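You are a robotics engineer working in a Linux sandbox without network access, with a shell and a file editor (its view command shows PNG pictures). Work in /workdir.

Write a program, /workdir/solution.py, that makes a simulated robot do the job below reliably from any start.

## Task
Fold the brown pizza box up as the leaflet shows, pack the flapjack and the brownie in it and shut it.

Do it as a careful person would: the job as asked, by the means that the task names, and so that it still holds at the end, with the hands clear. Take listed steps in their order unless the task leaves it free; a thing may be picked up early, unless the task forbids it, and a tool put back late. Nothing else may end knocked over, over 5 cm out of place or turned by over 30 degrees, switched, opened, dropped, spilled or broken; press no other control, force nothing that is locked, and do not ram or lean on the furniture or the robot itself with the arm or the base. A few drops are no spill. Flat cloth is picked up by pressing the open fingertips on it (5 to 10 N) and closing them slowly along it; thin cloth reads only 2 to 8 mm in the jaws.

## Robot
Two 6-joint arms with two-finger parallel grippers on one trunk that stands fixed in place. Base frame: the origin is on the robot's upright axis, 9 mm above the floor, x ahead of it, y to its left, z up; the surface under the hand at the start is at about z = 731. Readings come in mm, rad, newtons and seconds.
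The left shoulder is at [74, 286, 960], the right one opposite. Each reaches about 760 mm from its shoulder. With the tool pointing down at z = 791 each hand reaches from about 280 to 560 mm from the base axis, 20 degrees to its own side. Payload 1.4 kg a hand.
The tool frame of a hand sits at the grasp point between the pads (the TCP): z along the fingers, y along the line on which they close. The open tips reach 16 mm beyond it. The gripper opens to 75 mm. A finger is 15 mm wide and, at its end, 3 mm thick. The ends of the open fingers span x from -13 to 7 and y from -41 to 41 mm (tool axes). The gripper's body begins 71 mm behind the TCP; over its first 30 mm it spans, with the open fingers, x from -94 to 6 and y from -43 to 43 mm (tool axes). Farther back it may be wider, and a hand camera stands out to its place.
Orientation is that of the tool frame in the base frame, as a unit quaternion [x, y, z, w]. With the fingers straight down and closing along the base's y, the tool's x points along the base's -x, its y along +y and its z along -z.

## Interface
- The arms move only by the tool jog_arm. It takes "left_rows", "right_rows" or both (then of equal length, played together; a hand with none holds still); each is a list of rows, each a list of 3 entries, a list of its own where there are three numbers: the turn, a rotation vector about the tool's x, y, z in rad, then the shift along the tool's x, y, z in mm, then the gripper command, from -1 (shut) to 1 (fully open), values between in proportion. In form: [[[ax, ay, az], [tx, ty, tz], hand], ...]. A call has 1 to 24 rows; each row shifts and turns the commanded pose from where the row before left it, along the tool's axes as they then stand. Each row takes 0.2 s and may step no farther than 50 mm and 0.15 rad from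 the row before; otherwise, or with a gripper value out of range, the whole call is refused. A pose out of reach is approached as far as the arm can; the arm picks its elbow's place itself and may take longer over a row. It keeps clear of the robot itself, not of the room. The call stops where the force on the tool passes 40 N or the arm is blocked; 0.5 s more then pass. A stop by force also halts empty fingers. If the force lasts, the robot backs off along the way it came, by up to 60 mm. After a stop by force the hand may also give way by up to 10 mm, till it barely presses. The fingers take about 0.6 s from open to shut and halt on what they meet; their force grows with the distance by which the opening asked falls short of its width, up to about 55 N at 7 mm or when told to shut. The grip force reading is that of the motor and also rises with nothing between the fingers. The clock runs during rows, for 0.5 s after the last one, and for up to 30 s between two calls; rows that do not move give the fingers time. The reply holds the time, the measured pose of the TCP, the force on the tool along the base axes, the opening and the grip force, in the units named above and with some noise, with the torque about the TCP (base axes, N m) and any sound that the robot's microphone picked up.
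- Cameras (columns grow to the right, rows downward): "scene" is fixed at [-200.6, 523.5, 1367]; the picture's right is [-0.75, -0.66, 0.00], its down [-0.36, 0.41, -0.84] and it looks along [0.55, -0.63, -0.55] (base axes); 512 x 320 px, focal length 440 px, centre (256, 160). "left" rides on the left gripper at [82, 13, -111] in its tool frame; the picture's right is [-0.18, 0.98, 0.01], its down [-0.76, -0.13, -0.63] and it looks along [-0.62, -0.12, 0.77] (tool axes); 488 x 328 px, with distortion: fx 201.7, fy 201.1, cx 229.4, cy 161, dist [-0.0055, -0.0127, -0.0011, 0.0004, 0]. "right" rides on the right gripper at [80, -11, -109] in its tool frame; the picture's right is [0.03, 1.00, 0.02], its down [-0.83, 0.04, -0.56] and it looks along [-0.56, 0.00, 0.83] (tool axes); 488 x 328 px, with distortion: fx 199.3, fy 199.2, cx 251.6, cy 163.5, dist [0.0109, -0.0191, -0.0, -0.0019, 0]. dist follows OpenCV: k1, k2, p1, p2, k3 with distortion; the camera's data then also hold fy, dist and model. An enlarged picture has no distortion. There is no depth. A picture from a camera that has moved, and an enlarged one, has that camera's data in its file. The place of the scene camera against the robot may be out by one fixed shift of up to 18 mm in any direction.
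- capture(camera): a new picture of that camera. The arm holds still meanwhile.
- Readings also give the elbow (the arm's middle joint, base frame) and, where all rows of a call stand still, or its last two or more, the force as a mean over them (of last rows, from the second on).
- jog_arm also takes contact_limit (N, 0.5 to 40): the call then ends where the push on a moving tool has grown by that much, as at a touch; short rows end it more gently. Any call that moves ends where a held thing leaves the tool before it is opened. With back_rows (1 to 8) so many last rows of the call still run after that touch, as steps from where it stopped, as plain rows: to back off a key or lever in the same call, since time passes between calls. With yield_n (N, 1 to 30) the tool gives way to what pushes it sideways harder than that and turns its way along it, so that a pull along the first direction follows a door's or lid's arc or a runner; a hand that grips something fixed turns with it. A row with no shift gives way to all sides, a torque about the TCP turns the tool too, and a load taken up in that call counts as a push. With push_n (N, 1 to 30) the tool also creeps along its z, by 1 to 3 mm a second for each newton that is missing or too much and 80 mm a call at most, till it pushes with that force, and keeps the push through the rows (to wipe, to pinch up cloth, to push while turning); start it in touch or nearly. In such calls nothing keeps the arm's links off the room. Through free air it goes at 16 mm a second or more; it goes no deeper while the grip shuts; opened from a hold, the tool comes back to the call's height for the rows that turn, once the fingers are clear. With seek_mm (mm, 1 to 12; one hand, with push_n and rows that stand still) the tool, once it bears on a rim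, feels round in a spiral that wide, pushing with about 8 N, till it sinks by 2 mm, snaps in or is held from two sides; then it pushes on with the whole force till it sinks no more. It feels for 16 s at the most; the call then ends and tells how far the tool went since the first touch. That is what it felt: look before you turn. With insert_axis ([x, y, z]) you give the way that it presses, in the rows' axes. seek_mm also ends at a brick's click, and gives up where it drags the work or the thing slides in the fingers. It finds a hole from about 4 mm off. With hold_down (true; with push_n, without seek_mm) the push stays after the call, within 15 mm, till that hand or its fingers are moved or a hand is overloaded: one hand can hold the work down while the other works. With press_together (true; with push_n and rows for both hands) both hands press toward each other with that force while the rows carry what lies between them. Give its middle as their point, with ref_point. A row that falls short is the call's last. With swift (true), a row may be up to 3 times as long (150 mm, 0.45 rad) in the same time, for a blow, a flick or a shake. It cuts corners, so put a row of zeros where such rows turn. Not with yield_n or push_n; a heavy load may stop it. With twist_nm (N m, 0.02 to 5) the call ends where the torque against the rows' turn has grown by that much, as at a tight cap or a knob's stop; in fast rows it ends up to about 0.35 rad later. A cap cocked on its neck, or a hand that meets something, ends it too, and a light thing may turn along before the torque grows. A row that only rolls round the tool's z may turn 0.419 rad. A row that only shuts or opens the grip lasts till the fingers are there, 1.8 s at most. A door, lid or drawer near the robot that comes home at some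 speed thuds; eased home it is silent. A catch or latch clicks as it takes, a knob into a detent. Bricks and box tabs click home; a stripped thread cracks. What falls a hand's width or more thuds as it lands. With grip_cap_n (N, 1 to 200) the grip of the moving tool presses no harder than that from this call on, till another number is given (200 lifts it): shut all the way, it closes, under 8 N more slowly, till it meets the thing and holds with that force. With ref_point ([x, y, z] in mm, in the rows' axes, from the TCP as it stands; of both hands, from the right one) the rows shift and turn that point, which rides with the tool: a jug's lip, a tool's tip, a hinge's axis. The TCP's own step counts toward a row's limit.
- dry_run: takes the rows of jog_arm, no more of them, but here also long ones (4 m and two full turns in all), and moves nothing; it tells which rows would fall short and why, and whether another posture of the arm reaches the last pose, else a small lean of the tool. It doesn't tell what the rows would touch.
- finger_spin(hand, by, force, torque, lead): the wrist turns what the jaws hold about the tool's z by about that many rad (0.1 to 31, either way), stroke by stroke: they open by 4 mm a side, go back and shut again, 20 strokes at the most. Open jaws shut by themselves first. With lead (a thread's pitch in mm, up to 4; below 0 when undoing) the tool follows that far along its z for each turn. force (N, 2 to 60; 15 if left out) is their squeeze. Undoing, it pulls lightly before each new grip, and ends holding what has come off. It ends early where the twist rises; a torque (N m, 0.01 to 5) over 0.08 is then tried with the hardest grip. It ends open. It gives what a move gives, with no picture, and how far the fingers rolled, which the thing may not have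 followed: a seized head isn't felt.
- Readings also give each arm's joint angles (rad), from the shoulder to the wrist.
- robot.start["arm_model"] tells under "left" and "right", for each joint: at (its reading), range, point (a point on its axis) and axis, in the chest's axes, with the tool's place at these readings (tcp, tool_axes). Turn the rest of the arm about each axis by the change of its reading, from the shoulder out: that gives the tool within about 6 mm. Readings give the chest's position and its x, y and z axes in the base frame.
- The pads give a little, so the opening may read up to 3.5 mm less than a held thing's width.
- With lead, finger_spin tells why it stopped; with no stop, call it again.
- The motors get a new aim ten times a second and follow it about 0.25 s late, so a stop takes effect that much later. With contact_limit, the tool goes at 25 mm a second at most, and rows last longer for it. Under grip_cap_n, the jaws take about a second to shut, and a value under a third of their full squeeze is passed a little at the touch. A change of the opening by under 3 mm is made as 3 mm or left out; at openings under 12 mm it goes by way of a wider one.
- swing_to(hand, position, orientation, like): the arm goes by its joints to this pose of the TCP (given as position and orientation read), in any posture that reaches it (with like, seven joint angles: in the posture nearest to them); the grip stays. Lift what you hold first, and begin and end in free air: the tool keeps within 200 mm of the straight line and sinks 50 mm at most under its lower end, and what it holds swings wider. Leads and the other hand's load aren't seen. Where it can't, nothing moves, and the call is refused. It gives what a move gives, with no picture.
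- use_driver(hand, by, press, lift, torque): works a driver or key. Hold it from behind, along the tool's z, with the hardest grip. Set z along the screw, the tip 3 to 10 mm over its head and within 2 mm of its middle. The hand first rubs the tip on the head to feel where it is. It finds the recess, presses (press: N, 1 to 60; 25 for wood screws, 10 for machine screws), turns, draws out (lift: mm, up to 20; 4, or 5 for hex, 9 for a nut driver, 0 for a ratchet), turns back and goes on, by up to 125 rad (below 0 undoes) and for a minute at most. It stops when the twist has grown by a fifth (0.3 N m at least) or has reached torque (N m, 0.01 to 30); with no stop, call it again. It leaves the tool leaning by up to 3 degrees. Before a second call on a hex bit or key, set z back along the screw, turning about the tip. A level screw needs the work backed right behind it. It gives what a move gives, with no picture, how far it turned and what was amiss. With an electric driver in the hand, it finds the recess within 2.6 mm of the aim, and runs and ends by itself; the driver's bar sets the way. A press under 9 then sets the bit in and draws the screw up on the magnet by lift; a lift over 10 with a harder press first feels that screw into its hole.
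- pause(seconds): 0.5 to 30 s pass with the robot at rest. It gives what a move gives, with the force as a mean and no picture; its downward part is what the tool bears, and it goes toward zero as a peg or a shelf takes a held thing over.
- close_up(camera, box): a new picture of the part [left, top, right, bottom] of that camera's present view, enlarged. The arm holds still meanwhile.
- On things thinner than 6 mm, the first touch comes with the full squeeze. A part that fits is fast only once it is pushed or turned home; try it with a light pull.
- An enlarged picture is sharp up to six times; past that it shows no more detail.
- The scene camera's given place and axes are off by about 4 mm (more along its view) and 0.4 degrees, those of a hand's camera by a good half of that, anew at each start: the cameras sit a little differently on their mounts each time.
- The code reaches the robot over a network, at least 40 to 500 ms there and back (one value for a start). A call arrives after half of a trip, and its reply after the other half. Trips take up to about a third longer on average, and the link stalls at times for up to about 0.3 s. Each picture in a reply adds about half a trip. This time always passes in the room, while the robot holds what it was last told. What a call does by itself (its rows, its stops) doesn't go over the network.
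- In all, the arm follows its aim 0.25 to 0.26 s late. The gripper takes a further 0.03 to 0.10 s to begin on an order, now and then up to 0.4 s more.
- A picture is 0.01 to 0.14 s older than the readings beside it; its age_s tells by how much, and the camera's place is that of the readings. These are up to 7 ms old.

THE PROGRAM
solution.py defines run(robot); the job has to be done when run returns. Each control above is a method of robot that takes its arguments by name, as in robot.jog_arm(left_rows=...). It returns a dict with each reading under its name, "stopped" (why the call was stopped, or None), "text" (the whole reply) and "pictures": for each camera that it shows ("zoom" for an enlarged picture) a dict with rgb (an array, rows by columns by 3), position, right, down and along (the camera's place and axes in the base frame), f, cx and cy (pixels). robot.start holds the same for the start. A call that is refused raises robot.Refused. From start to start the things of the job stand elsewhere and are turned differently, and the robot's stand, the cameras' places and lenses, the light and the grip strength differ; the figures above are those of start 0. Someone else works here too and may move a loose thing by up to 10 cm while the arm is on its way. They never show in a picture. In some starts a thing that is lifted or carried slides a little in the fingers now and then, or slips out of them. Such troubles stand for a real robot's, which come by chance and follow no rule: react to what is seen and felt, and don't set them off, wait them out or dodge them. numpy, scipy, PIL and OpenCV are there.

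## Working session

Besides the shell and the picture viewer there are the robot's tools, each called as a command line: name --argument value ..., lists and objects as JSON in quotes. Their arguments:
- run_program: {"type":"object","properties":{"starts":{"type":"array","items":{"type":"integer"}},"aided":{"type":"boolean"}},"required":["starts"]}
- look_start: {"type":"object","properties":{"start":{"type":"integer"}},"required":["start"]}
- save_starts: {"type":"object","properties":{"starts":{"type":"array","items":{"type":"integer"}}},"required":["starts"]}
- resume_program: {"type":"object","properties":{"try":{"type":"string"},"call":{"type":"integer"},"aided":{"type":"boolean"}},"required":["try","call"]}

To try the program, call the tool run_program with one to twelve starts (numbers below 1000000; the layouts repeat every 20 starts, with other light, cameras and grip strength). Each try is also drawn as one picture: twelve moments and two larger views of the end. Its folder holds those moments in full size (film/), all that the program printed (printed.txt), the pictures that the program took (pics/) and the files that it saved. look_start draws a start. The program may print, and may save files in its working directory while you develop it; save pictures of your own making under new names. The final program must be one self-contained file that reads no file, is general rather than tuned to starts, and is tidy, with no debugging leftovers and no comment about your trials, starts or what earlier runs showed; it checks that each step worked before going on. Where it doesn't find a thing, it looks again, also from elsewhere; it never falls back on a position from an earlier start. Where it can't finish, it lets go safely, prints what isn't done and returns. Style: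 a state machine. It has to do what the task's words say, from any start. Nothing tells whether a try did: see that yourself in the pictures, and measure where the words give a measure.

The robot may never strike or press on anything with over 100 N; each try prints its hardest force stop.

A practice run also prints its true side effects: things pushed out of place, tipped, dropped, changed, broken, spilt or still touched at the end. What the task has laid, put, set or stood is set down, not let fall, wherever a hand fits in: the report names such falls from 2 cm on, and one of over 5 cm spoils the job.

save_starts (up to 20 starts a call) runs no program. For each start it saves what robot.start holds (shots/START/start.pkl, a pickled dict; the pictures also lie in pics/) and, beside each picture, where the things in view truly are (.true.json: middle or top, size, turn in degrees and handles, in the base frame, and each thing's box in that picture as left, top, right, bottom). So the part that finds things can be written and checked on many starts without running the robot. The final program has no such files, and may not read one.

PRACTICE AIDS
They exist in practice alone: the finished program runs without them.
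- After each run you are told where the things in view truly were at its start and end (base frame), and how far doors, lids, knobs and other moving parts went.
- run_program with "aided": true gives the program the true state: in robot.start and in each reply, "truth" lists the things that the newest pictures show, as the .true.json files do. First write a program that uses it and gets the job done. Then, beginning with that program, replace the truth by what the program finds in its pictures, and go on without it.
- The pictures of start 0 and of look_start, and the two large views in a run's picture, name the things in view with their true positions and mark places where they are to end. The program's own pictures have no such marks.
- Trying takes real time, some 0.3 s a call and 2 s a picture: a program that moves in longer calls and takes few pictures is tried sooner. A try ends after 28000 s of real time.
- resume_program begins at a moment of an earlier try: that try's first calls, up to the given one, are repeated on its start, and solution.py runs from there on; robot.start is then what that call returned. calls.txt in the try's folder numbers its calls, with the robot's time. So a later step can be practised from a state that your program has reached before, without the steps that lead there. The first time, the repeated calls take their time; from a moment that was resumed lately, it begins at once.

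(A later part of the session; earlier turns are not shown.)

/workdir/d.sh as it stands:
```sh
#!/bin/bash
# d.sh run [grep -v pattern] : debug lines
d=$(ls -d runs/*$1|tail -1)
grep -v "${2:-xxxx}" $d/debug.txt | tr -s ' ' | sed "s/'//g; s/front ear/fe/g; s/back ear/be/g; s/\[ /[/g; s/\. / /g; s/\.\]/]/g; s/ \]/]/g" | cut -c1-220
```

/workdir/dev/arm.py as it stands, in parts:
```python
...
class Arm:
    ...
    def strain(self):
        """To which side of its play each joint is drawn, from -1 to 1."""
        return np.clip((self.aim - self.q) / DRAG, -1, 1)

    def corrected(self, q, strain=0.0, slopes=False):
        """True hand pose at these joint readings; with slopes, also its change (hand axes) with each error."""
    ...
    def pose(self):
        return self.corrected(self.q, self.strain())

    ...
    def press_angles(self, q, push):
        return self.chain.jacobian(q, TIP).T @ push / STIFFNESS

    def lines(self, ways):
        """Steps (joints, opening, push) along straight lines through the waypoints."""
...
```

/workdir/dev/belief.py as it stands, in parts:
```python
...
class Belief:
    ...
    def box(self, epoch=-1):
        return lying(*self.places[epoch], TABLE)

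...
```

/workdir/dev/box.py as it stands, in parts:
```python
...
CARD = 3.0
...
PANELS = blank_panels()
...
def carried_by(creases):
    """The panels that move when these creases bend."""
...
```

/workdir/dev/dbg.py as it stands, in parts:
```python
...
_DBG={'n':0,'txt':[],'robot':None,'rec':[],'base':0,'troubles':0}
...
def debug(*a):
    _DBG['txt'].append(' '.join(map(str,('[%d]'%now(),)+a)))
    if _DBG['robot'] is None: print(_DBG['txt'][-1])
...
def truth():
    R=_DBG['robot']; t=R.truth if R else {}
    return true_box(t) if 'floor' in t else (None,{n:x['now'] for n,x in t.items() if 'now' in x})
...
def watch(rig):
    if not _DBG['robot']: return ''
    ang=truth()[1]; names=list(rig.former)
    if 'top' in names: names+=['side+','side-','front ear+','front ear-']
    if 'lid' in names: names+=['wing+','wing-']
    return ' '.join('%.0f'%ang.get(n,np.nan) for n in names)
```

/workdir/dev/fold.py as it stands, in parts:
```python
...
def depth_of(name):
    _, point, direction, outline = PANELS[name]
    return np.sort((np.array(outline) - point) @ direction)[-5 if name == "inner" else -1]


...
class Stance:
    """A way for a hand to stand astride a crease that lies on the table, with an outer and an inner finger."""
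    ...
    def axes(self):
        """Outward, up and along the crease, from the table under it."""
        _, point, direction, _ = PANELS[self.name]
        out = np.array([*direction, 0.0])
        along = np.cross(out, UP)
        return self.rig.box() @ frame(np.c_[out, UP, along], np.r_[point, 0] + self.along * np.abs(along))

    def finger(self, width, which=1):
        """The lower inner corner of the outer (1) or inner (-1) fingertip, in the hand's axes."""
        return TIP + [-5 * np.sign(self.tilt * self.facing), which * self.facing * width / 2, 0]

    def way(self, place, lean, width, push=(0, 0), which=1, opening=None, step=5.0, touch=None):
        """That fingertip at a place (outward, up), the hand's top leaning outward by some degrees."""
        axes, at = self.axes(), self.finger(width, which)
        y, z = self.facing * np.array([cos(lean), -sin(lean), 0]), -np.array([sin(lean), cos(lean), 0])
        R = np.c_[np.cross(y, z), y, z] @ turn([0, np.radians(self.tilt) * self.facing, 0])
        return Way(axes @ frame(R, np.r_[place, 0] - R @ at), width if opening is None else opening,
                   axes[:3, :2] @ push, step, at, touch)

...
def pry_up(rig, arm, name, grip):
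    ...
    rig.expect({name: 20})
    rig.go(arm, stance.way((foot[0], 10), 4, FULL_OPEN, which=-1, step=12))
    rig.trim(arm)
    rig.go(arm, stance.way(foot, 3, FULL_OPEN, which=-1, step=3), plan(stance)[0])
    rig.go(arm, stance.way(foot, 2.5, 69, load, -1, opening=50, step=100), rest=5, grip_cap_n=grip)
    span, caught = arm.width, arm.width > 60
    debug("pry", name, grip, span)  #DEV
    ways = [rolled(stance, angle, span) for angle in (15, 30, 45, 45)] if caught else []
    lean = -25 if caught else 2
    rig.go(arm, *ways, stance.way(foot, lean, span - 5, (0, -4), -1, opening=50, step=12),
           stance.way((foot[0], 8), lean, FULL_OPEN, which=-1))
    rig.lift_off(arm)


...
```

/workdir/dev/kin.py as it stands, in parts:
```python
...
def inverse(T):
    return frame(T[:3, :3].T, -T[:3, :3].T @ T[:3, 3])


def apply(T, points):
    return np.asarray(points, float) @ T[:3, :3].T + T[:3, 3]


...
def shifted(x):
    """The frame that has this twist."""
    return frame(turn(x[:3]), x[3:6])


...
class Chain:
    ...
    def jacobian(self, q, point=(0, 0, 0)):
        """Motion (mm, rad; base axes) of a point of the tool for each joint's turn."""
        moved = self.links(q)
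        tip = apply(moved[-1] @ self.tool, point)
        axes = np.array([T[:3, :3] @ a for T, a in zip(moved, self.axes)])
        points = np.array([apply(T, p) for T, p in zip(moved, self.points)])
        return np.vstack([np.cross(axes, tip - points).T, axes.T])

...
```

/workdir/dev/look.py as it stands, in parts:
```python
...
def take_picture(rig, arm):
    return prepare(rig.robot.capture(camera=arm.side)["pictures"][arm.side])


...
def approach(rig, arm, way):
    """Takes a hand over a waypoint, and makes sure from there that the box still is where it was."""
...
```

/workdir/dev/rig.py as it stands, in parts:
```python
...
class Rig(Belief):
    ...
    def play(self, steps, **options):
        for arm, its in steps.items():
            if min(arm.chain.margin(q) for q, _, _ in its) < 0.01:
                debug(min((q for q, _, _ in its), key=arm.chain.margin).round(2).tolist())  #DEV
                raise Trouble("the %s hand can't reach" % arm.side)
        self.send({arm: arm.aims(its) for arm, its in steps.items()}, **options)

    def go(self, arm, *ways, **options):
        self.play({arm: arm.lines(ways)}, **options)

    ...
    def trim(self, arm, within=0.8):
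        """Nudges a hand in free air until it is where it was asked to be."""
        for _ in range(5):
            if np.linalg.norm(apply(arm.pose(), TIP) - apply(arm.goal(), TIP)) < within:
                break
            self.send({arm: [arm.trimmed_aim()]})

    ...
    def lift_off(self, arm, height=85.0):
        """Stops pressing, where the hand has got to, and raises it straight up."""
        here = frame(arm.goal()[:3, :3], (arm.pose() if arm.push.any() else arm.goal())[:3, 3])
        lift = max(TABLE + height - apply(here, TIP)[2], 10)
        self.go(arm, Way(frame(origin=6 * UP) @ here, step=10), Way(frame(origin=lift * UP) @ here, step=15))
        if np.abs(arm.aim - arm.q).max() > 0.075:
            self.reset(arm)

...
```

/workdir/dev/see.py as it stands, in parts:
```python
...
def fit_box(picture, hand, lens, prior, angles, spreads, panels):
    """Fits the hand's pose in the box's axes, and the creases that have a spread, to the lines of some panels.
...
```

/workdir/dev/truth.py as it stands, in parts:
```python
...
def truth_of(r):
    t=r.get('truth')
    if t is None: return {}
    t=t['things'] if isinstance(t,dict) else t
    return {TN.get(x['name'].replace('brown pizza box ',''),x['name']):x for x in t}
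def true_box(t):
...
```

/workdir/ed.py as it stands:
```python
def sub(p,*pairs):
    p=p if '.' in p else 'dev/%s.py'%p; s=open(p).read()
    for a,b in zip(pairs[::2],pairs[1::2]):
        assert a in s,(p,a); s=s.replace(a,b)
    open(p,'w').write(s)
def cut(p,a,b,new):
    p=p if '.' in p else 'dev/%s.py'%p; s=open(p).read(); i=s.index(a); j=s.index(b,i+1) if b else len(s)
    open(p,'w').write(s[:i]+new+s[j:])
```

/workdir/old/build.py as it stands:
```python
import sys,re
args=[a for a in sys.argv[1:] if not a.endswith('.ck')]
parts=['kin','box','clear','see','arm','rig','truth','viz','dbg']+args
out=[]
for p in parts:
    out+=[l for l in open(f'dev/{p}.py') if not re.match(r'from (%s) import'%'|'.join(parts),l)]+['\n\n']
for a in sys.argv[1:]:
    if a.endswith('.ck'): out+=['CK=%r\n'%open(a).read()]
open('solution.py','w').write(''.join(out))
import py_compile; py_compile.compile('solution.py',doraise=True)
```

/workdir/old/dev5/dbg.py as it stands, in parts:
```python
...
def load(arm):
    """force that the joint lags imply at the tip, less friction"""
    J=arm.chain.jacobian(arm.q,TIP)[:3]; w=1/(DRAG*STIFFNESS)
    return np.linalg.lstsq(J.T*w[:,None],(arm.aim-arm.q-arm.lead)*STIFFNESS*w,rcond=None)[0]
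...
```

```bash
cd /workdir && for s in 0 13 7; do echo "=== $s"; ./d.sh 051_start$s "follow\|== \|choose" | sed -n '12,200p' | cut -c1-130; done
```

```text
=== 0
[32] look l 58/0.70 0.67 d 0.3 1.9 [316 -229 -14] [9 -0 -0] 
[35] look l 119/0.69 0.66 d 0.2 1.6 [316 -230 -14] [8 1 -0] 
[39] look l 59/0.75 0.70 d 0.1 0.4 [316 -230 -14] [9 1 -0] 
[42] look l 162/0.65 0.63 d 0.3 1.0 [316 -230 -14] [8 1 -0] 
[49] look r 100/0.59 0.57 d 0.2 1.6 [316 -231 -14] [8 1 -0] 
[58] look r 102/0.70 0.62 d 11.7 5.6 [392 -210 2] [3 1 -12] 
[60] look r 91/0.60 0.58 d 0.2 1.1 [387 -210 -9] [8 1 -0] 
[68] look r 96/0.69 0.63 d 13.3 5.7 [394 -215 4] [11 8 -13] 
[70] look r 86/0.62 0.60 d 0.2 0.3 [397 -208 -9] [8 1 0] 
[75] look r 108/0.65 0.57 d 11.5 8.5 [384 -213 3] [16 6 -12] 
[77] look r 88/0.58 0.56 d 0.2 1.5 [392 -207 -9] [9 -0 -0] 
[87] look r 102/0.71 0.66 d 12.1 5.0 [392 -213 3] [12 6 -12] 
[89] look r 86/0.61 0.58 d 0.1 0.5 [397 -207 -9] [8 1 0] 
[99] look r 103/0.71 0.66 d 11.3 8.4 [388 -214 3] [15 7 -11] 
[101] look r 118/0.64 0.60 d 0.2 1.5 [395 -206 -9] [8 0 0] 
[109] pry side+ 17 63.8
[114] seen r 53/0.66 0.62 33/0.67 d 0.3 12.8 [395 -207 -9] [-4 0 -0] side+ 2(0)
[116] look r 127/0.63 0.58 d 0.2 1.1 [382 -208 -9] [9 1 0] 
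[121] pry side+ 20 65.6
[126] seen r 53/0.65 0.60 33/0.69 d 0.6 8.3 [383 -208 -9] [0 1 -0] side+ 3(0)
[128] look r 130/0.62 0.56 d 0.3 0.8 [375 -207 -10] [8 1 0] 
[134] pry side+ 14 64.8
[139] seen r 54/0.64 0.56 34/0.72 d 0.8 8.0 [375 -207 -10] [1 2 -1] side+ 2(0)
[141] look r 127/0.65 0.58 d 0.1 0.7 [367 -207 -10] [8 2 0] 
[149] pry side+ 18 64.0
[154] seen r 51/0.66 0.58 34/0.70 d 0.7 9.2 [367 -207 -10] [-1 3 -1] side+ 3(0)
[156] look r 131/0.62 0.54 d 0.1 0.5 [358 -206 -11] [8 1 0] 
[164] pry side+ 22 65.4
[169] seen r 50/0.71 0.62 34/0.73 d 0.5 9.4 [358 -205 -11] [-1 1 -0] side+ 3(0)
[171] look r 133/0.62 0.55 d 0.2 0.9 [349 -206 -12] [8 2 0] 
[179] pry side+ 16 68.4
[184] seen r 54/0.69 0.59 35/0.72 d 0.5 5.1 [349 -206 -12] [3 1 -0] side+ 3(0)
[186] look r 134/0.62 0.55 d 0.2 0.9 [345 -205 -12] [8 1 0] 
[194] pry side+ 17 64.6
[199] seen r 52/0.68 0.57 34/0.68 d 0.3 9.8 [345 -205 -12] [-2 2 -0] side+ 3(0)
[202] look r 93/0.60 0.48 d 0.4 1.2 [335 -205 -13] [8 1 0] 
[210] pry side+ 20 69.2
[214] seen r 100/0.58 0.50 34/0.79 d 0.3 2.0 [335 -205 -13] [6 3 0] side+ 16(12)
[217] look r 120/0.72 0.63 d 0.6 2.4 [334 -203 -12] [6 1 -0] 
[244] bent side+ 132
[253] seen r 91/0.62 0.60 34/0.74 d 2.4 7.0 [333 -204 -12] [3 -0 -2] side+ 80(80)
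[256] look r 119/0.71 0.58 d 0.3 2.3 [329 -205 -15] [7 1 0] 
[264] pry side- 17 65.8
[269] seen r 120/0.54 0.42 6/0.76 d 1.6 4.5 [328 -205 -15] [11 1 1] side- -0(0)
[272] look r 121/0.72 0.61 d 0.2 2.2 [331 -205 -13] [7 1 -0] 
[280] pry side- 20 65.4
[285] seen r 121/0.55 0.43 8/0.72 d 3.2 8.3 [330 -205 -13] [17 4 3] side- 3(0)
[286] end t=681 wall=1036 cpu=24 18:45:45
=== 13
[38] look l 146/0.65 0.59 d 0.5 1.3 [438 -145 -1] [9 -2 -0] 
[41] look l 71/0.74 0.68 d 0.8 2.8 [437 -145 -1] [9 -2 -0] 
[45] look l 121/0.58 0.56 d 0.3 1.5 [437 -144 -1] [10 -3 -1] 
[47] look l 130/0.66 0.61 d 0.3 1.3 [437 -144 -1] [10 -3 -1] 
[54] look r 85/0.61 0.58 d 0.3 1.2 [437 -144 -1] [10 -3 -1] 
[63] look r 149/0.62 0.57 d 1.7 7.1 [385 -151 3] [16 -2 -2] 
[65] look r 116/0.69 0.60 d 0.1 0.9 [392 -149 1] [9 -3 -1] 
[73] pry side+ 17 68.6
[77] seen r 66/0.64 0.61 35/0.57 d 0.7 8.2 [392 -150 1] [2 -5 -1] side+ 0(0)
[80] look r 116/0.70 0.60 d 0.2 0.9 [384 -153 1] [9 -2 -1] 
[88] pry side+ 20 66.5
[92] seen r 66/0.64 0.62 35/0.58 d 0.7 8.9 [384 -153 1] [1 -3 -1] side+ -1(0)
[95] look r 115/0.70 0.60 d 0.1 0.2 [375 -153 0] [10 -2 -0] 
[103] pry side+ 14 68.4
[107] seen r 68/0.64 0.62 35/0.65 d 0.5 7.3 [375 -153 0] [3 -3 -1] side+ -2(0)
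[109] look r 95/0.57 0.55 d 0.2 1.0 [368 -155 -0] [10 -2 -1] 
[117] look r 119/0.62 0.55 d 5.1 2.9 [385 -155 4] [8 0 -6] 
[119] look r 116/0.70 0.60 d 0.2 0.9 [384 -152 -1] [9 -2 -1] 
[127] pry side+ 18 69.1
[131] seen r 66/0.64 0.61 35/0.56 d 0.5 7.2 [383 -152 -1] [3 -4 -1] side+ 0(0)
[134] look r 93/0.65 0.52 d 0.1 0.6 [377 -154 -1] [9 -2 -1] 
[142] pry side+ 22 69.1
[146] seen r 97/0.62 0.51 36/0.77 d 0.2 2.8 [377 -155 -1] [7 -1 -0] side+ 7(5)
[148] look r 98/0.66 0.53 d 0.2 0.8 [375 -153 -1] [10 -2 -1] 
[154] pry side+ 16 67.2
[155] ! TROUBLE a move was cut short: stopped in row 20 (right hand): the force on the tool passed its limit at 40 N (the readings
[155] ! reset left [0 0 0 0 0 0]
[157] ! reset right [6 -25 5 14 24 9]
[158] ! reset right [2 -2 0 0 1 2]
[162] seen r 96/0.61 0.52 36/0.81 d 1.1 14.9 [375 -153 -1] [-6 -2 0] side+ 17(16)
[165] look r 97/0.60 0.58 d 0.2 1.2 [359 -153 0] [10 -2 -1] 
[172] look r 118/0.64 0.58 d 5.3 4.2 [389 -154 5] [6 1 -6] 
[174] look r 115/0.69 0.64 d 0.2 2.1 [387 -150 -1] [9 -3 -1] 
[194] bent side+ 135
[203] seen r 94/0.68 0.64 34/0.77 d 1.2 3.0 [386 -150 -1] [7 -3 -2] side+ 80(81)
[205] look r 82/0.58 0.56 d 0.2 1.3 [385 -151 -2] [9 -3 -0] 
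[215] look r 150/0.66 0.60 d 5.6 0.9 [391 -150 4] [10 -1 -6] 
[217] look r 79/0.64 0.61 d 0.1 0.8 [392 -148 -2] [9 -2 -1] 
[228] look r 151/0.67 0.61 d 5.2 4.2 [386 -150 4] [13 -1 -6] 
[231] look r 92/0.68 0.50 d 0.3 2.2 [390 -148 -2] [9 -2 -0] 
[239] pry side- 17 67.2
[243] seen r 123/0.61 0.47 37/0.83 d 0.3 2.0 [390 -149 -2] [10 -2 -1] side+ 85(81) side- -1(2)
[245] look r 97/0.68 0.53 d 0.4 0.8 [392 -151 -2] [9 -1 -0] 
[253] pry side- 20 67.2
[257] seen r 122/0.63 0.48 33/0.79 d 0.7 6.5 [391 -151 -2] [16 -3 -1] side+ 85(81) side- 14(16)
[260] look r 121/0.68 0.51 d 0.2 2.0 [397 -153 -2] [9 -1 -0] 
[279] bent side- 140
[287] seen r 100/0.60 0.53 33/0.73 d 0.9 2.4 [397 -152 -2] [12 -1 0] side- 75(84)
[289] look r 95/0.63 0.52 d 0.1 2.3 [399 -150 -1] [9 -3 -0] side- 77(84)
[302] bent side- 141
[314] seen r 101/0.59 0.51 33/0.71 d 0.3 2.1 [398 -151 -1] [10 -2 -0] side- 85(85) fe- 0(-8) be- 0(-8)
[316] end t=1008 wall=1220 cpu=27 18:45:07
=== 7
[36] look l 73/0.65 0.58 d 0.6 4.2 [359 -201 -25] [-7 3 -0] 
[39] look l 131/0.60 0.52 d 0.2 0.6 [360 -202 -26] [-8 3 0] 
[41] look l 133/0.56 0.46 d 0.1 1.4 [360 -202 -26] [-8 3 0] 
[44] look l 79/0.60 0.56 d 0.1 0.7 [360 -202 -26] [-8 3 0] 
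[52] look r 110/0.62 0.49 d 0.3 0.5 [360 -201 -26] [-8 3 0] 
[59] look r 94/0.23 0.13 d 9.1 27.1 [386 -212 1] [-0 9 -22] 
[61] look r 120/0.19 0.16 d 9.9 29.6 [386 -212 1] [-0 9 -22] 
[63] look r 135/0.19 0.10 d 2.4 11.2 [386 -212 1] [-0 9 -22] 
[65] look r 189/0.68 0.61 d 1.5 9.9 [392 -210 -20] [-7 7 -1] 
[67] look r 110/0.61 0.48 d 0.1 0.6 [393 -205 -21] [-8 2 0] 
[75] look r 91/0.16 0.12 d 1.5 21.6 [388 -218 3] [3 15 -24] 
[77] look r 109/0.13 0.09 d 2.3 6.2 [388 -218 3] [3 15 -24] 
[79] look r 136/0.19 0.10 d 0.6 7.5 [388 -218 3] [3 15 -24] 
[81] look r 191/0.67 0.61 d 0.6 2.4 [400 -210 -22] [-9 7 1] 
[83] look r 110/0.62 0.51 d 0.2 1.5 [398 -207 -21] [-8 4 0] 
[96] look r 95/0.18 0.14 d 5.3 13.0 [386 -218 4] [6 15 -25] 
[98] look r 112/0.15 0.12 d 5.5 17.1 [386 -218 4] [6 15 -25] 
[100] look r 135/0.19 0.10 d 0.1 5.5 [386 -218 4] [6 15 -25] 
[102] look r 191/0.67 0.61 d 1.2 1.1 [400 -202 -20] [-7 -1 -1] 
[104] look r 107/0.63 0.50 d 0.3 0.4 [401 -205 -21] [-8 2 -0] 
[119] look r 108/0.16 0.12 d 3.6 14.3 [386 -216 4] [9 14 -25] 
[121] look r 109/0.15 0.10 d 0.2 9.2 [386 -216 4] [9 14 -25] 
[123] look r 136/0.18 0.10 d 0.3 8.3 [386 -216 4] [9 14 -25] 
[125] look r 194/0.66 0.60 d 1.3 2.2 [400 -202 -20] [-5 -0 -1] 
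[127] look r 110/0.62 0.51 d 0.1 0.6 [402 -205 -21] [-8 3 0] 
[138] look r 94/0.19 0.17 d 7.8 12.1 [386 -214 4] [9 10 -25] 
[140] look r 114/0.15 0.09 d 2.5 10.2 [386 -214 4] [9 10 -25] 
[142] look r 136/0.19 0.10 d 1.2 13.4 [386 -214 4] [9 10 -25] 
[144] look r 194/0.66 0.59 d 1.1 1.7 [400 -210 -22] [-6 6 1] 
[147] look r 99/0.60 0.47 d 0.2 1.1 [401 -207 -21] [-7 3 0] 
[155] pry side+ 17 71.5
[159] seen r 91/0.58 0.48 30/0.72 d 0.5 2.4 [402 -206 -21] [-11 4 0] side+ 17(16)
[162] look r 101/0.78 0.69 d 0.5 2.6 [401 -205 -21] [-10 2 0] 
[166] ! TROUBLE a move was cut short: stopped in row 8 (right hand): the arm was blocked; the commanded pose is now the measured o
[167] ! reset left [-7 -42 -16 4 -24 -7]
[168] ! reset left [-2 -1 -1 -0 -0 -0]
[170] ! reset right [-5 -29 -20 9 14 -7]
[171] ! reset right [-1 -0 2 -0 0 -0]
[176] seen r 85/0.74 0.72 33/0.80 d 0.2 1.3 [400 -205 -21] [-8 3 0] side+ 19(16)
[178] look r 104/0.78 0.70 d 0.3 1.5 [400 -206 -21] [-9 3 0] 
[199] bent side+ 135
[208] seen r 84/0.72 0.68 33/0.78 d 1.0 2.6 [399 -205 -21] [-10 3 -1] side+ 81(82)
[211] look r 102/0.57 0.39 d 0.5 1.4 [398 -205 -22] [-9 2 0] 
[218] pry side- 17 66.6
[222] seen r 136/0.60 0.55 27/0.82 d 0.1 3.7 [397 -205 -22] [-4 0 0] side- 17(18)
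[224] look r 120/0.66 0.51 d 0.3 0.9 [401 -207 -22] [-7 2 0] 
[241] bent side- 138
[249] seen r 84/0.53 0.45 22/0.82 d 2.2 8.7 [401 -207 -22] [-2 -2 3] side+ 77(81) side- 83(83)
[252] look r 117/0.64 0.57 d 0.5 3.7 [402 -212 -20] [-4 2 0] 
[262] ear be+ 50
[268] seen r 120/0.69 0.51 10/0.68 d 4.2 16.6 [405 -212 -19] [2 9 4] be+ 25(26)
[270] look r 138/0.66 0.56 d 0.5 1.5 [414 -206 -15] [-7 3 0] 
[276] ear be+ 167
[282] seen r 113/0.70 0.52 8/0.72 d 0.1 1.0 [414 -206 -15] [-7 3 0] be+ 94(92)
[284] look r 133/0.70 0.62 d 0.2 1.1 [414 -207 -15] [-7 4 0] 
[294] ear be- 135
[300] seen r 186/0.68 0.60 10/0.64 d 0.1 3.2 [414 -207 -15] [-7 5 -0] be- 90(72)
[300] ! reset left [-9 -20 9 16 11 7]
[301] ! reset right [7 -19 12 -8 -10 -13]
[305] look r 142/0.65 0.63 d 0.2 0.2 [414 -204 -16] [-7 2 -0] be- 91(72)
[305] ! reset left [-6 -6 -18 13 -12 -14]
[306] ! reset right [6 18 -25 -9 7 8]
[310] look r 143/0.64 0.63 d 0.1 1.0 [414 -204 -15] [-7 2 -0] be- 92(72)
[310] ! reset left [3 -15 -18 6 11 1]
[311] ! reset right [-3 -17 -20 12 -14 -13]
[315] look r 148/0.65 0.63 d 0.2 0.7 [415 -204 -15] [-7 2 -0] be- 91(72)
[315] end t=854 wall=1778 cpu=40 18:45:44
```

```bash
cd /workdir && cat > /tmp/calls.py <<'E'
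import sys,pickle,glob,numpy as np
sys.path.insert(0,'/workdir/dev')
from truth import *
from scipy.spatial.transform import Rotation
np.set_printoptions(precision=1,suppress=True,linewidth=200)
def show(run,a,b,side='right',base=0):
    L=pickle.load(open(sorted(glob.glob('/workdir/runs/*'+run))[-1]+'/log.pkl','rb'))
    for i in range(a,b+1):
        n,k,r=L[i-base]
        if n not in('jog_arm','pause'): continue
        t=truth_of(r); B,ang=true_box(t) if t and 'floor' in t else (None,{})
        R=Rotation.from_quat(r[side+'_orientation']).as_matrix()
        p=np.array(r[side+'_position'])+R@[0,0,16]
        print(i,len(k.get(side+'_rows',[])),'tip',p,'lean',np.degrees(R[:2,2]),'F',np.array(r.get(side+'_mean force',r[side+'_wrist_force'])),'w',r[side+'_gripper_width'],'g',r[side+'_gripper_force'],'box',None if B is None else np.r_[B[:2,3],np.degrees(np.arctan2(B[1,0],B[0,0]))],{n:round(x) for n,x in ang.items() if abs(x)>1})
if __name__=='__main__': show(sys.argv[1],int(sys.argv[2]),int(sys.argv[3]),*(sys.argv[4:5]),base=int(sys.argv[5]) if len(sys.argv)>5 else 0)
E
python3 /tmp/calls.py 051_start0 50 56; echo; python3 /tmp/calls.py 051_start0 107 111;echo; python3 /tmp/calls.py 051_start0 208 212; echo; python3 /tmp/calls.py 051_start7 153 157; echo;  python3 /tmp/calls.py 051_start13 71 75
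```

```text
50 17 tip [ 309. -267.  733.] lean [ 0.5 -0.1] F [-1.  -0.6 22.8] w 74.8 g 0.0 box [ 324.7 -229.4  -13.9] {}
51 7 tip [ 313.4 -270.   736.5] lean [-4.5 -1.1] F [-13.6  -6.2  27.5] w 74.0 g 0.1 box [ 324.9 -229.4  -13.9] {}
52 2 tip [ 322.5 -268.   735.8] lean [-3.1 -1. ] F [-12.4  -5.2  27.4] w 74.0 g 0.0 box [ 332.2 -227.1  -13.8] {}
53 2 tip [ 346.3 -263.8  734. ] lean [ 1.8 -0.4] F [-7.8 -3.9 18.2] w 75.0 g 0.1 box [ 354.1 -222.6  -14.2] {}
54 7 tip [ 372.6 -254.7  733.6] lean [2.  0.4] F [-12.   -4.6  19.2] w 75.0 g 0.0 box [ 375.6 -215.2  -12.4] {}
55 7 tip [ 397.2 -248.   733.2] lean [2.  0.9] F [-11.4  -4.   17.3] w 75.0 g 0.1 box [ 394.4 -209.5   -9.6] {}
56 11 tip [ 396.2 -247.   816. ] lean [1.3 1.2] F [-0.5 -0.4 -4.2] w 75.0 g 0.1 box [ 394.5 -209.5   -9.5] {}

107 2 tip [ 505.2 -219.6  739. ] lean [-2.5  1.2] F [-0.1  0.2  2.7] w 75.0 g 0.1 box [ 403.  -206.3   -8.6] {}
108 11 tip [ 501.3 -219.3  729. ] lean [-2.   0.4] F [-3.9  0.1 27.1] w 74.2 g 0.1 box [ 403.  -206.3   -8.6] {}
109 6 tip [ 498.1 -218.6  728.5] lean [-1.4  0.3] F [ 7.7 -0.9 20.7] w 63.8 g 14.4 box [ 403.1 -206.3   -8.6] {}
110 24 tip [ 500.2 -217.6  759.5] lean [25.3 -3. ] F [-1.8 -0.1 -2.8] w 74.8 g 0.0 box [ 391.1 -206.6   -9. ] {}
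111 1 tip [ 500.  -217.3  759.5] lean [25.2 -2.8] F [-1.   0.1 -4.1] w 74.8 g 0.0 box [ 391.1 -206.6   -9. ] {}

208 2 tip [ 443.7 -221.6  737.6] lean [-2.9  2.2] F [-7.5 -1.5  1.6] w 75.0 g 0.1 box [ 343.3 -203.3  -12.4] {}
209 11 tip [ 442.2 -221.1  728.1] lean [-1.1  0. ] F [ 0.5  1.6 27. ] w 74.4 g 0.1 box [ 343.3 -203.3  -12.4] {}
210 6 tip [ 437.4 -218.6  728.4] lean [-1.   0.3] F [ 8.3  0.9 19.8] w 69.2 g 16.0 box [ 344.4 -203.6  -12.4] {}
211 24 tip [ 439.5 -218.4  755.7] lean [24.6 -3.6] F [-1.3  0.1 -4.8] w 74.8 g 0.0 box [ 340.8 -202.3  -12.3] {'side+': 12}
212 6 tip [ 440.4 -218.6  818.6] lean [24.9 -3.5] F [-1.3  0.2 -3.6] w 74.8 g 0.1 box [ 340.8 -202.3  -12.3] {'side+': 12}

153 2 tip [ 484.5 -243.4  745.7] lean [-6.8  1.2] F [-8.9 -1.   1.7] w 75.0 g 0.1 box [ 394.3 -203.8  -20.8] {'front ear+': 4}
154 11 tip [ 483.8 -242.7  739. ] lean [-5.  -1.1] F [ 2.2  1.2 28. ] w 74.5 g 0.1 box [ 394.3 -203.8  -20.8] {'front ear+': 4}
155 6 tip [ 479.1 -240.7  738.8] lean [-4.9 -0.7] F [ 8.2  0.2 21.8] w 71.5 g 13.9 box [ 394.7 -203.9  -20.9] {'side+': 1, 'front ear+': 3}
156 22 tip [ 482.2 -243.2  755.5] lean [19.9 -8.7] F [-1.4  0.9 -4.9] w 74.8 g 0.1 box [ 391.  -202.4  -20.5] {'side+': 16}
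157 6 tip [ 484.6 -243.1  817.9] lean [20.4 -8.7] F [-1.1  0.6 -3.4] w 74.8 g 0.1 box [ 391.  -202.4  -20.5] {'side+': 16}

71 2 tip [ 505.3 -151.6  754.4] lean [-2.4 -0.6] F [ 0.5 -0.7 -4.1] w 74.9 g 0.0 box [ 401.6 -152.7    0.6] {}
72 11 tip [ 506.4 -151.7  746.7] lean [-0.7 -0.8] F [-1.2  0.1 20.9] w 74.4 g 0.1 box [ 401.6 -152.7    0.6] {}
73 7 tip [ 499.6 -150.4  745.3] lean [-1.3 -0.9] F [ 9.9  0.9 20. ] w 68.6 g 14.0 box [ 403.2 -152.5    0.5] {}
74 24 tip [ 506.8 -150.8  782.8] lean [26.4  0.1] F [-2.5 -0.6 -1.8] w 74.9 g 0.0 box [ 393.1 -154.7    0. ] {}
75 6 tip [ 505.2 -150.6  843.5] lean [26.3  0.4] F [-0.9  1.1 -4.2] w 74.9 g 0.0 box [ 393.1 -154.7    0. ] {}
```

```bash
cd /workdir
cat build.py; ls runs/051_start0/*.ck | head -30 | xargs -n1 basename | tr '\n' ' '; ls runs/051_start13/*.ck | xargs -n1 basename | tr '\n' ' '; grep -n "def lift_by_wing" -A25 old/dev5/*.py | head -50; grep -n "wing" old/dev5/fold.py | head
```

```text
"""build.py [final] [x.ck] [key=value ...] [-o file]"""
import sys,re,ast
args=sys.argv[1:]; final='final' in args
name=args[args.index('-o')+1] if '-o' in args else 'solution.py'
parts=['kin','box','clear','see','arm','belief','rig','look','fold','pack','job']+([] if final else ['truth','viz','dbg'])
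TITLES=dict(kin='Poses and kinematics',box='The blank and the cameras',clear='Room for the arms',see='Finding things in pictures',arm='One arm',
  belief='What is known',rig='Both arms',look='Looking',fold='Folding strokes',pack='Packing',job='The job')
imports=set(); out=[]
for p in parts:
    body=[]
    for l in open(f'dev/{p}.py'):
        if re.match(r'from \w+ import \*  #DEV',l) or (final and l.rstrip().endswith('#DEV')): continue
        if re.match(r'(import|from) ',l): imports.add(l); continue
        body.append(l)
    out.append('# '+'-'*4+' %s '%TITLES.get(p,p)+'-'*4+'\n\n'+''.join(body).strip('\n')+'\n')
std=lambda l:not re.search('numpy|scipy|cv2',l)
key=lambda l:(l.startswith('from'),l)
text=open('dev/head.txt').read()+''.join(sorted(filter(std,imports),key=key))+'\n'+''.join(sorted((l for l in imports if not std(l)),key=key))+'\n\n'+'\n\n'.join(out)
text=re.sub(r'\n\n\n+(?= )','\n\n',text)
for a in args:
    if a.endswith('.ck'): text+='CK=%r\n'%open(a).read(); print('resume at call',re.search(r'(\d+)\.ck',a)[1])
    elif '=' in a:
        k,v=a.split('=',1); text+='OPT[%r]=%r\n'%(k,int(v) if v.isdigit() else v)
ast.parse(text); open(name,'w').write(text)
sides_114.ck sides_126.ck sides_139.ck sides_154.ck sides_169.ck sides_184.ck sides_199.ck sides_214.ck sides_253.ck sides_269.ck sides_46.ck sides_58.ck sides_68.ck sides_75.ck sides_87.ck sides_99.ck sides_107.ck sides_117.ck sides_131.ck sides_146.ck sides_155.ck sides_172.ck sides_203.ck sides_215.ck sides_228.ck sides_243.ck sides_257.ck sides_287.ck sides_50.ck sides_63.ck sides_77.ck sides_92.ck 3:DEPTHS = {"side": SIDE_END - SIDE_U, "wing": WING_END - WING_U, "flap": FLAP_V - FLAP_END, "inne": INNER_END - INNER_V}
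48:    def swing_axes(self, angle):
142:    reached = rig.follow(arm, [at(stance, angle) for angle in angles], map(stance.swing_axes, angles),
185:    """Swings an ear into the box while the other hand holds it."""
258:               map(stance.swing_axes, lifting), (1, 0, -2), (8, 3, 2), (2, 2, 0))
267:               [stance.swing_axes(sum(shape)) for shape in shapes], (1, -3, -2), (9, 1.5, 2), (2, 1, 0))
280:                         [stance.swing_axes(sum(shape)) for shape in shapes], (1, -2, -2), (18, 2.5, 2), (2, 0.5, 0))
```

```bash
cd /workdir && cat >> dev/dbg.py <<'E'
def slow(rig,arm,stance,ways):
    if not _DBG['robot'] or not OPT.get('fine'): return ways
    steps=arm.lines(ways); I=inverse(stance.axes()); B0=truth()[0]
    for i in range(-2,len(steps),2):
        if i>=0: rig.play({arm:steps[i:i+2]},rest=0)
        T=I@arm.pose(); r=_DBG['robot'].log[-1][2]; B=truth()[0]
        debug('  fine in',apply(T,stance.finger(arm.width,-1)),'out',apply(T,stance.finger(arm.width,1))[:2],'F',(I[:3,:3]@arm.force).round(),'w',arm.width,'g',r[arm.side+'_gripper_force'],'box',(I[:3,:3]@(B-B0)[:3,3])[::2],watch(rig))
    return []
E
python3 - <<'E'
from ed import *
sub('fold','''    lean = -25 if caught else 2
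''','''    ways = slow(rig, arm, stance, ways)  #DEV
    lean = -25 if caught else 2
''')
E
python3 build.py runs/051_start0/sides_99.ck fine=1 turns=1
```

```text
resume at call 99
```

resume_program --try "051_start0" --call 99 --aided true

```text
start 0: the program ran to its end; ended at 257 s after 22 calls; force stops 0; side effects: none; picture: runs/052_start0/film.png
truly, at the start (base frame, mm): brown pizza box middle [324.0, -229.0, 733.0], turned 166.0 degrees; flapjack middle [310.0, 154.0, 752.0], turned 110.0 degrees; brown pizza box inside top [324.0, -231.0, 734.0], turned 166.0 degrees; brownie middle [377.0, 212.0, 752.0], turned -80.0 degrees; tray bake board middle [329.0, 182.0, 737.0], turned -68.0 degrees; brown pizza box right front ear middle [245.0, -89.0, 733.0], turned to -0.0 degrees (shut 90.0, open 0.0); brown pizza box inner wall middle [365.0, -64.0, 733.0], turned to 0.0 degrees (shut 90.0, open 0.0); brown pizza box wall top middle [359.0, -90.0, 733.0], turned to -0.0 degrees (shut 90.0, open 0.0); brown pizza box front wall middle [352.0, -117.0, 733.0], turned to -0.0 degrees (shut 90.0, open 0.0); brown pizza box right side middle [217.0, -203.0, 733.0], turned to 0.0 degrees (shut 90.0, open 0.0); brown pizza box back wall middle [297.0, -342.0, 733.0], turned to -0.0 degrees (shut 90.0, open 0.0); brown pizza box right back ear middle [190.0, -315.0, 733.0], turned to 0.0 degrees (shut 90.0, open 0.0); brown pizza box left side middle [432.0, -256.0, 733.0], turned to 0.0 degrees (shut 90.0, open 0.0); brown pizza box left front ear middle [460.0, -142.0, 733.0], turned to -0.0 degrees (shut 90.0, open 0.0); brown pizza box left back ear middle [404.0, -368.0, 733.0], turned to 0.0 degrees (shut 90.0, open 0.0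); brown pizza box lid middle [270.0, -449.0, 733.0], turned to 0.0 degrees (shut 90.0, open 0.0)
truly, at the end (base frame, mm): brown pizza box middle [392.0, -207.0, 733.0], turned 171.0 degrees; flapjack middle [310.0, 154.0, 752.0], turned 110.0 degrees; brown pizza box inside top [391.0, -209.0, 734.0], turned 171.0 degrees; brownie middle [377.0, 212.0, 752.0], turned -80.0 degrees; brown pizza box left side middle [501.0, -225.0, 733.0], turned to 0.0 degrees (shut 90.0, open 0.0); brown pizza box back wall middle [373.0, -321.0, 733.0], turned to -0.0 degrees (shut 90.0, open 0.0); brown pizza box left back ear middle [482.0, -338.0, 733.0], turned to 0.1 degrees (shut 90.0, open 0.0); brown pizza box right side middle [283.0, -189.0, 733.0], turned to 0.0 degrees (shut 90.0, open 0.0); brown pizza box front wall middle [410.0, -93.0, 733.0], turned to 0.2 degrees (shut 90.0, open 0.0); brown pizza box left front ear middle [520.0, -109.0, 733.0], turned to 0.0 degrees (shut 90.0, open 0.0); brown pizza box right back ear middle [264.0, -303.0, 733.0], turned to 0.0 degrees (shut 90.0, open 0.0); brown pizza box wall top middle [415.0, -66.0, 733.0], turned to -0.0 degrees (shut 90.0, open 0.0); brown pizza box inner wall middle [419.0, -39.0, 733.0], turned to -0.0 degrees (shut 90.0, open 0.0); brown pizza box right front ear middle [302.0, -73.0, 733.0], turned to 0.0 degrees (shut 90.0, open 0.0); brown pizza box lid middle [355.0, -430.0, 733.0], turned to 0.0 degrees (shut 90.0, open 0.0); yellow t-shirt middle [600.0, -94.0, 764.0], its own corners (two of the hem, then the upper outer ends) [[538.0, -77.0, 732.0], [598.0, -91.0, 733.0], [628.0, -202.0, 732.0], [557.0, -8.0, 732.0]], the middle of its top edge [677.0, -132.0, 736.0], 20% lying open
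truly, parts that move: brown pizza box right front ear turns from 90 (shut) to 0 (open) degrees: -0 at the start, -0 to -0 on the way, 0 at the end; brown pizza box inner wall turns from 90 (shut) to 0 (open) degrees: 0 at the start, 0 to 0 on the way, -0 at the end; brown pizza box wall top turns from 90 (shut) to 0 (open) degrees: -0 at the start, -0 to -0 on the way, -0 at the end; brown pizza box front wall turns from 90 (shut) to 0 (open) degrees: -0 at the start, -0 to 0.2 on the way, 0.2 at the end; brown pizza box right side turns from 90 (shut) to 0 (open) degrees: 0 at the start, 0 to 0 on the way, 0 at the end; brown pizza box back wall turns from 90 (shut) to 0 (open) degrees: -0 at the start, -0 to -0 on the way, -0 at the end; brown pizza box right back ear turns from 90 (shut) to 0 (open) degrees: 0 at the start, 0 to 0 on the way, 0 at the end; brown pizza box left side turns from 90 (shut) to 0 (open) degrees: 0 at the start, 0 to 10.6 on the way, 0 at the end
```

```bash
cd /workdir && ./d.sh 052_start0
```

```text
[99] == sides 1 t=0
[99] ! choose right (side+, 0, 0, 1, 0) 0.0
[101] look r 136/0.59 0.51 d 0.1 1.3 [395 -206 -9] [8 0 0] 
[109] pry side+ 17 64.6
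[109] fine in [-22.1 -1.7 1] out [42.4 -4.9] F [9 21 -1] w 64.6 g 16.0 box [0 0] 0
[110] fine in [-23.3 -1.6 1.2] out [41.1 -0] F [11 20 -1] w 64.4 g 14.7 box [-0.1 0] 7
[111] fine in [-27 -1.6 2.9] out [34.9 3.9] F [11 20 0] w 62.2 g 16.5 box [-5 1.1] 11
[112] fine in [-29.6 -2 4.4] out [21.1 5.5] F [8 20 -0] w 51.2 g 0.0 box [-8.9 2.2] 0
[113] fine in [-30.4 -2 4.3] out [19.4 9.1] F [9 19 -1] w 51.0 g 0.0 box [-8.9 2.2] 0
[114] fine in [-31.4 -2.2 4.3] out [17.3 12.3] F [10 19 -1] w 50.8 g 0.0 box [-8.9 2.2] 0
[115] fine in [-34.5 -2.8 4.6] out [13 15.1] F [11 19 -1] w 50.8 g 0.0 box [-11.3 2.9] 0
[116] fine in [-35.4 -3.2 4.3] out [10.4 18.2] F [11 19 -1] w 50.6 g 0.2 box [-11.5 2.8] 0
[117] fine in [-35.6 -3.3 4.1] out [9.1 19.8] F [11 20 -2] w 50.4 g 0.1 box [-11.6 2.7] 0
[121] seen r 53/0.64 0.57 34/0.65 d 0.7 12.2 [394 -207 -9] [-3 -0 -1] side+ 1(0)
[121] == sides 2 t=257
[121] end t=257 wall=85 cpu=1 19:48:36
```

```bash
cd /workdir && cat dev/see.py | sed -n 1,215p
```

```text
from box import *  #DEV
from scipy import ndimage
from scipy.linalg import block_diag
from collections import namedtuple

PIECE = 18.0


def box_lines():
    """Short pieces of all lines of the card: (panel, kind, end, end, outward direction)."""
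    lines = []
    for name, (parent, point, way, outline) in PANELS.items():
        corners = np.array(outline, float)
        spin = np.sign(cv2.contourArea(corners.astype(np.float32), True))
        hinges = [(n, np.array(p[1]), np.array(p[2])) for n, p in PANELS.items() if name in (n, p[0]) and p[0]]
        for a, b in zip(corners, np.roll(corners, -1, 0)):
            out = unit([b[1] - a[1], a[0] - b[0]]) * spin
            on = [n for n, p, d in hinges if abs((a - p) @ d) < 0.1 and abs((b - p) @ d) < 0.1]
            if on == [name]:
                lines.append((name, "crease", a, b, out))
            elif not on:
                lines.append((name, "edge", a, b, out))
    for s in (1, -1):
        lines.append(("floor", "slot", np.array([29.0 * s, 84.8]), np.array([66.0 * s, 84.8]), np.array([0, 1.0])))
    pieces = []
    for name, kind, a, b, out in lines:
        count = int(np.linalg.norm(b - a) / PIECE + 0.45)
        stops = np.linspace(a, b, count + 1)
        pieces += [(name, kind, p, q, out) for p, q in zip(stops[:-1], stops[1:])]
    return pieces


LINES = box_lines()


def hidden(points, eye, frames):
    """Which points of the box have a panel between them and the eye."""
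    covered = np.zeros(len(points), bool)
    for name, T in frames.items():
        back = inverse(T)
        local, origin = apply(back, points), apply(back, eye)
        face = CARD if origin[2] > CARD / 2 else 0.0
        behind = (local[:, 2] - face) * np.sign(origin[2] - face) < -0.3
        outline = np.array(PANELS[name][3], np.float32)
        for i in np.flatnonzero(behind & ~covered):
            hit = origin + (local[i] - origin) * (face - origin[2]) / (local[i, 2] - origin[2])
            covered[i] = cv2.pointPolygonTest(outline, (float(hit[0]), float(hit[1])), True) > 0.2
    return covered


def visible_lines(angles, eye, panels=PANELS):
    """The pieces that an eye (in the box's axes) should see: panel, dark line or not, and ends on the blank."""
    frames = panel_frames(angles)
    eyes = {name: apply(inverse(T), eye) for name, T in frames.items()}
    found, middles = [], []
    for name, kind, a, b, out in (line for line in LINES if line[0] in panels):
        view = unit(eyes[name] - [*(a + b) / 2, CARD / 2])
        height, dark = (CARD if view[2] > 0 else 0.0), True
        if kind == "crease":
            bent = angles.get(name, 0.0)
            if bent > 25:
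                height, dark = CARD / 2, False
        elif kind == "edge":
            u, v = (a + b) / 2
            cut = 86 < abs(u) < 91 and FLOOR_V < abs(v) < 141 and abs(out[0]) > 0.9
            flat = abs(angles.get("side+" if u > 0 else "side-", 0)) + abs(angles.get("front" if v > 0 else "back", 0)) < 8
            if cut and flat:
                if "ear" not in name:
                    continue
                a, b = a + 1.4 * out, b + 1.4 * out
            elif view[:2] @ out > 0.25:
                height = CARD / 2
            else:
                dark = False
        found.append((name, dark, np.array([[*a, height], [*b, height]])))
        middle = apply(frames[name], [*(a + b) / 2, height])
        middles.append(middle + unit(eye - middle) * (5.0 if kind == "crease" else 0.5))
    covered = hidden(np.array(middles), eye, frames)
    return [piece for piece, gone in zip(found, covered) if not gone]


def folded(pieces, angles):
    """The pieces' ends in the box's axes."""
    frames = panel_frames(angles)
    return np.array([apply(frames[name], ends) for name, _, ends in pieces]).reshape(-1, 2, 3)


def prepare(picture):
    """Adds a logarithmic colour picture and a mask of what is neither gripper nor border."""
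    rgb = picture["rgb"].astype(np.float32)
    smooth = cv2.GaussianBlur(rgb, (0, 0), 1.0)
    level = np.percentile(smooth[..., 0], 75)
    warmth = (smooth[..., 0] - smooth[..., 2]) / (smooth[..., 0] + 12)
    grey = (smooth[..., 0] < 0.16 * level) | ((smooth[..., 0] < 0.5 * level) & (warmth < 0.2))
    grey = cv2.morphologyEx(grey.astype(np.uint8), cv2.MORPH_OPEN, np.ones((5, 5)))
    picture["free"] = 1.0 - cv2.dilate(grey, np.ones((9, 9))).astype(np.float32)
    picture["log"] = np.log(rgb + 12)
    return picture


def line_responses(picture, ends, dark, widths, reach):
    """For each piece, how much the picture looks like its line at each sideways offset (half pixels)."""
    along = ends[:, 1] - ends[:, 0]
    normal = unit(along[:, ::-1] * [1, -1])
    pad = 16
    offsets = np.arange(-2 * reach - pad, 2 * reach + pad + 1) / 2
    shares = np.linspace(0.08, 0.92, 12)
    grid = (ends[:, None, None, 0] + shares[None, :, None, None] * along[:, None, None]
            + offsets[None, None, :, None] * normal[:, None, None]).astype(np.float32)
    flat = grid.reshape(-1, len(offsets), 2)
    strips = cv2.remap(picture["log"], flat, None, cv2.INTER_LINEAR, borderMode=cv2.BORDER_REPLICATE)
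    profiles = strips.reshape(len(ends), len(shares), -1, 3).mean(1)
    free = cv2.remap(picture["free"], flat, None, cv2.INTER_NEAREST).reshape(len(ends), len(shares), -1).mean(1) > 0.9
    responses = np.zeros(free.shape)
    for i, profile in enumerate(profiles):
        sigma = np.clip(0.9 * widths[i], 1.8, 7.0)
        ridge = ndimage.gaussian_filter1d(profile.mean(1) - profile.mean(), sigma, order=2) * sigma ** 2 * 2.5
        if dark[i]:
            strength = np.maximum(ridge, 0)
        else:
            slope = ndimage.gaussian_filter1d(profile, 2.0, axis=0, order=1) * 5.0
            grey = slope.mean(1)
            strength = np.sqrt(grey ** 2 + 4 * ((slope - grey[:, None]) ** 2).sum(1))
        peaks = (strength >= np.roll(strength, 1)) & (strength > np.roll(strength, -1)) & free[i]
        near = ndimage.maximum_filter1d(strength * free[i], 17)
        responses[i] = peaks * strength ** 2 / (strength ** 2 + 0.05 ** 2) * strength / (near + 1e-6)
    return responses[:, pad:-pad], free[:, pad:-pad]


def fit_lines(picture, dark, place, prior, rounds=3):
    """Fits parameters so that the pieces, put before the camera by place(parameters), lie on the picture's lines.

    The parameters are 0 with covariance prior beforehand. Gives them with their covariance and each piece's match.
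    """
    rng = np.random.default_rng(0)
    count = len(prior)
    x, spread = np.zeros(count), prior
    weight = np.linalg.inv(prior)
    steps = 0.02 * np.sqrt(np.diag(prior))
    match, seen = np.zeros(len(dark)), np.zeros(len(dark), bool)
    size = picture["rgb"].shape[1::-1]
    for _ in range(rounds):
        points = place(x)
        ends = to_pixels(picture, points)
        middle = ends.mean(1)
        use = ((points[..., 2].min(1) > 40) & (np.linalg.norm(ends[:, 1] - ends[:, 0], axis=1) > 3)
               & (middle > -10).all(1) & (middle < np.add(size, 10)).all(1))
        if use.sum() < 3:
            return x, prior, match * 0, seen
        ends, middle = ends[use], middle[use]
        shifts = np.stack([(to_pixels(picture, place(x + d)[use]).mean(1) - middle) / d.sum()
                           for d in np.diag(steps)], -1)
        normal = unit((ends[:, 1] - ends[:, 0])[:, ::-1] * [1, -1])
        A = np.einsum("ni,nij->nj", normal, shifts)
        scatter = np.sqrt(np.einsum("ni,ij,nj->n", A, spread, A))
        reach = int(np.clip(3 * np.percentile(scatter, 90), 8, 90))
        scale = picture["f"] / points[use].mean(1)[:, 2]
        peaks, free = line_responses(picture, ends, dark[use], CARD * scale, reach)
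        rows = np.arange(len(A))
        noise = np.hypot(0.5, 0.6 * scale)
        shift, cover = np.zeros(count), spread
        while True:
            blur = max(np.median(np.sqrt(np.einsum("ni,ij,nj->n", A, cover, A))) / 4, np.median(noise))
            lags = np.arange(-int(5 * blur), int(5 * blur) + 1) / 2
            ridge = np.exp(ndimage.grey_dilation(np.log(peaks + 1e-3), structure=[-0.5 * (lags / blur) ** 2]))
            ridge = np.where(free, ridge, np.maximum(ridge, 0.15))
            tries = rng.multivariate_normal(shift, cover, 3000)
            columns = np.clip(np.rint(2 * (tries @ A.T + reach)).astype(int), 0, 4 * reach)
            score = ridge[rows, columns].sum(1) - 0.25 * np.einsum("ki,ij,kj->k", tries + x, weight, tries + x)
            best = tries[np.argsort(score)[-60:]]
            shift, cover = best[-15:].mean(0), 0.6 * np.cov(best.T).reshape(count, count) + 0.15 * cover
            if blur <= np.median(noise):
                break
        offsets = np.arange(-2 * reach, 2 * reach + 1) / 2
        for slack in (3.0, 2.5, 2.0, 1.5, 1.5):
            likely = peaks * np.exp(-0.5 * ((offsets - (A @ shift)[:, None]) / (slack * noise[:, None])) ** 2)
            strength = likely.max(1)
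            W = A.T * strength / (2 * noise ** 2)
            covariance = np.linalg.inv(W @ A + weight)
            shift = covariance @ (W @ offsets[likely.argmax(1)] - weight @ x)
        x = x + shift
        spread = 0.12 * spread + 6 * covariance
        match[:], seen[:] = 0, False
        match[use] = strength
        seen[use] = free[rows, np.clip(np.rint(2 * (A @ shift + reach)).astype(int), 0, 4 * reach)]
    return x, covariance, match, seen


Fit = namedtuple("Fit", "shift covariance angles match weakest")


def fit_box(picture, hand, lens, prior, angles, spreads, panels):
    """Fits the hand's pose in the box's axes, and the creases that have a spread, to the lines of some panels.
    Gives also each seen piece's match, and the mean match of those that run across or along the box, if less."""
    pieces = visible_lines(angles, (hand @ lens)[:3, 3], panels)

    def shape(x):
        return {**angles, **{name: angles[name] + change for name, change in zip(spreads, x[6:])}}

    def place(x):
        return apply(inverse(hand @ shifted(x) @ lens), folded(pieces, shape(x)))

    x, covariance, match, seen = fit_lines(picture, np.array([dark for _, dark, _ in pieces]), place,
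                                           block_diag(prior, *np.square(list(spreads.values()))))
    picture.setdefault('drawn', []).append((place(x)[seen], match[seen], shape(x)))  #DEV
    ways = unit(np.diff(folded(pieces, shape(x))[seen], axis=1)[:, 0])[:, :2] ** 2
    return Fit(x[:6], covariance[:6, :6], shape(x), match[seen], (match[seen] @ ways / (ways.sum(0) + 1)).min())


def measure_box(picture, hand, lens, prior, angles, former, rigid):
    """Fits the panels that have not been worked on, and then the creases that stood at their former angles and
    were bent toward the given ones. Gives both fits."""
    moved = carried_by(former)
    spreads = {name: 7.0 if name in former else 2.5 for name in CREASES
               if name in former or (angles[name] and name not in rigid)}
```

```bash
cd /workdir && cat >> dev/dbg.py <<'E'
def probe(rig,arm,stance):
    if not _DBG['robot'] or not OPT.get('fine'): return
    picture=take_picture(rig,arm); T=inverse(rig.box())@arm.pose()
    f=fit_box(picture,T,arm.lens,np.diag([.02]*3+[4.]*3)**2,rig.angles,{},[n for n in PANELS if n not in carried_by([k for k,a in rig.angles.items() if a and k not in rig.former]) and n not in carried_by(rig.former)])
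    I=inverse(stance.axes())@rig.box(); M=T@shifted(f.shift)
    debug('  probe %d/%.2f'%(len(f.match),f.match.mean()),*[x for w in(-1,1) for x in('|',apply(I@T,stance.finger(arm.width,w)),apply(I@M,stance.finger(arm.width,w)))],'F',(I[:3,:3]@rig.box()[:3,:3].T@arm.force).round())
    _DBG.setdefault('probes',[]).append((copy.deepcopy(arm),rig.box()@M)); pickle.dump([(a.q,a.aim,a.push,a.press_angles(a.q,a.push),a.chain.jacobian(a.q),a.corrected(a.q,a.strain()),M) for a,M in _DBG['probes']],open('probes.pkl','wb'))
def flex_test(job):
    rig=job.rig; arm=rig.right
    for name in ('side+','wing-'):
        st=Stance(rig,name,0,0,1 if name=='side+' else -1); foot=(depth_of(name)+6-75,CARD)
        approach(rig,arm,st.way(foot,3,75,which=-1))
        for lean,load in((3,(0,-26)),(3,(-5,-26)),(6,(0,-26)),(6,(-5,-26)),(3,(0,-13))):
            if not load[0]:
                rig.go(arm,st.way((foot[0],10),lean+1,75,which=-1,step=12)); rig.trim(arm)
                if lean==6: probe(rig,arm,st)
                rig.go(arm,st.way(foot,lean,75,which=-1,step=3))
            rig.go(arm,st.way(foot,lean,75,load,-1,step=8)); debug(name,lean,load); probe(rig,arm,st)
        rig.lift_off(arm)
    raise Stop
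E
python3 build.py runs/051_start0/sides_99.ck fine=1 'do=flex_test(job)'
```

```text
resume at call 99
```

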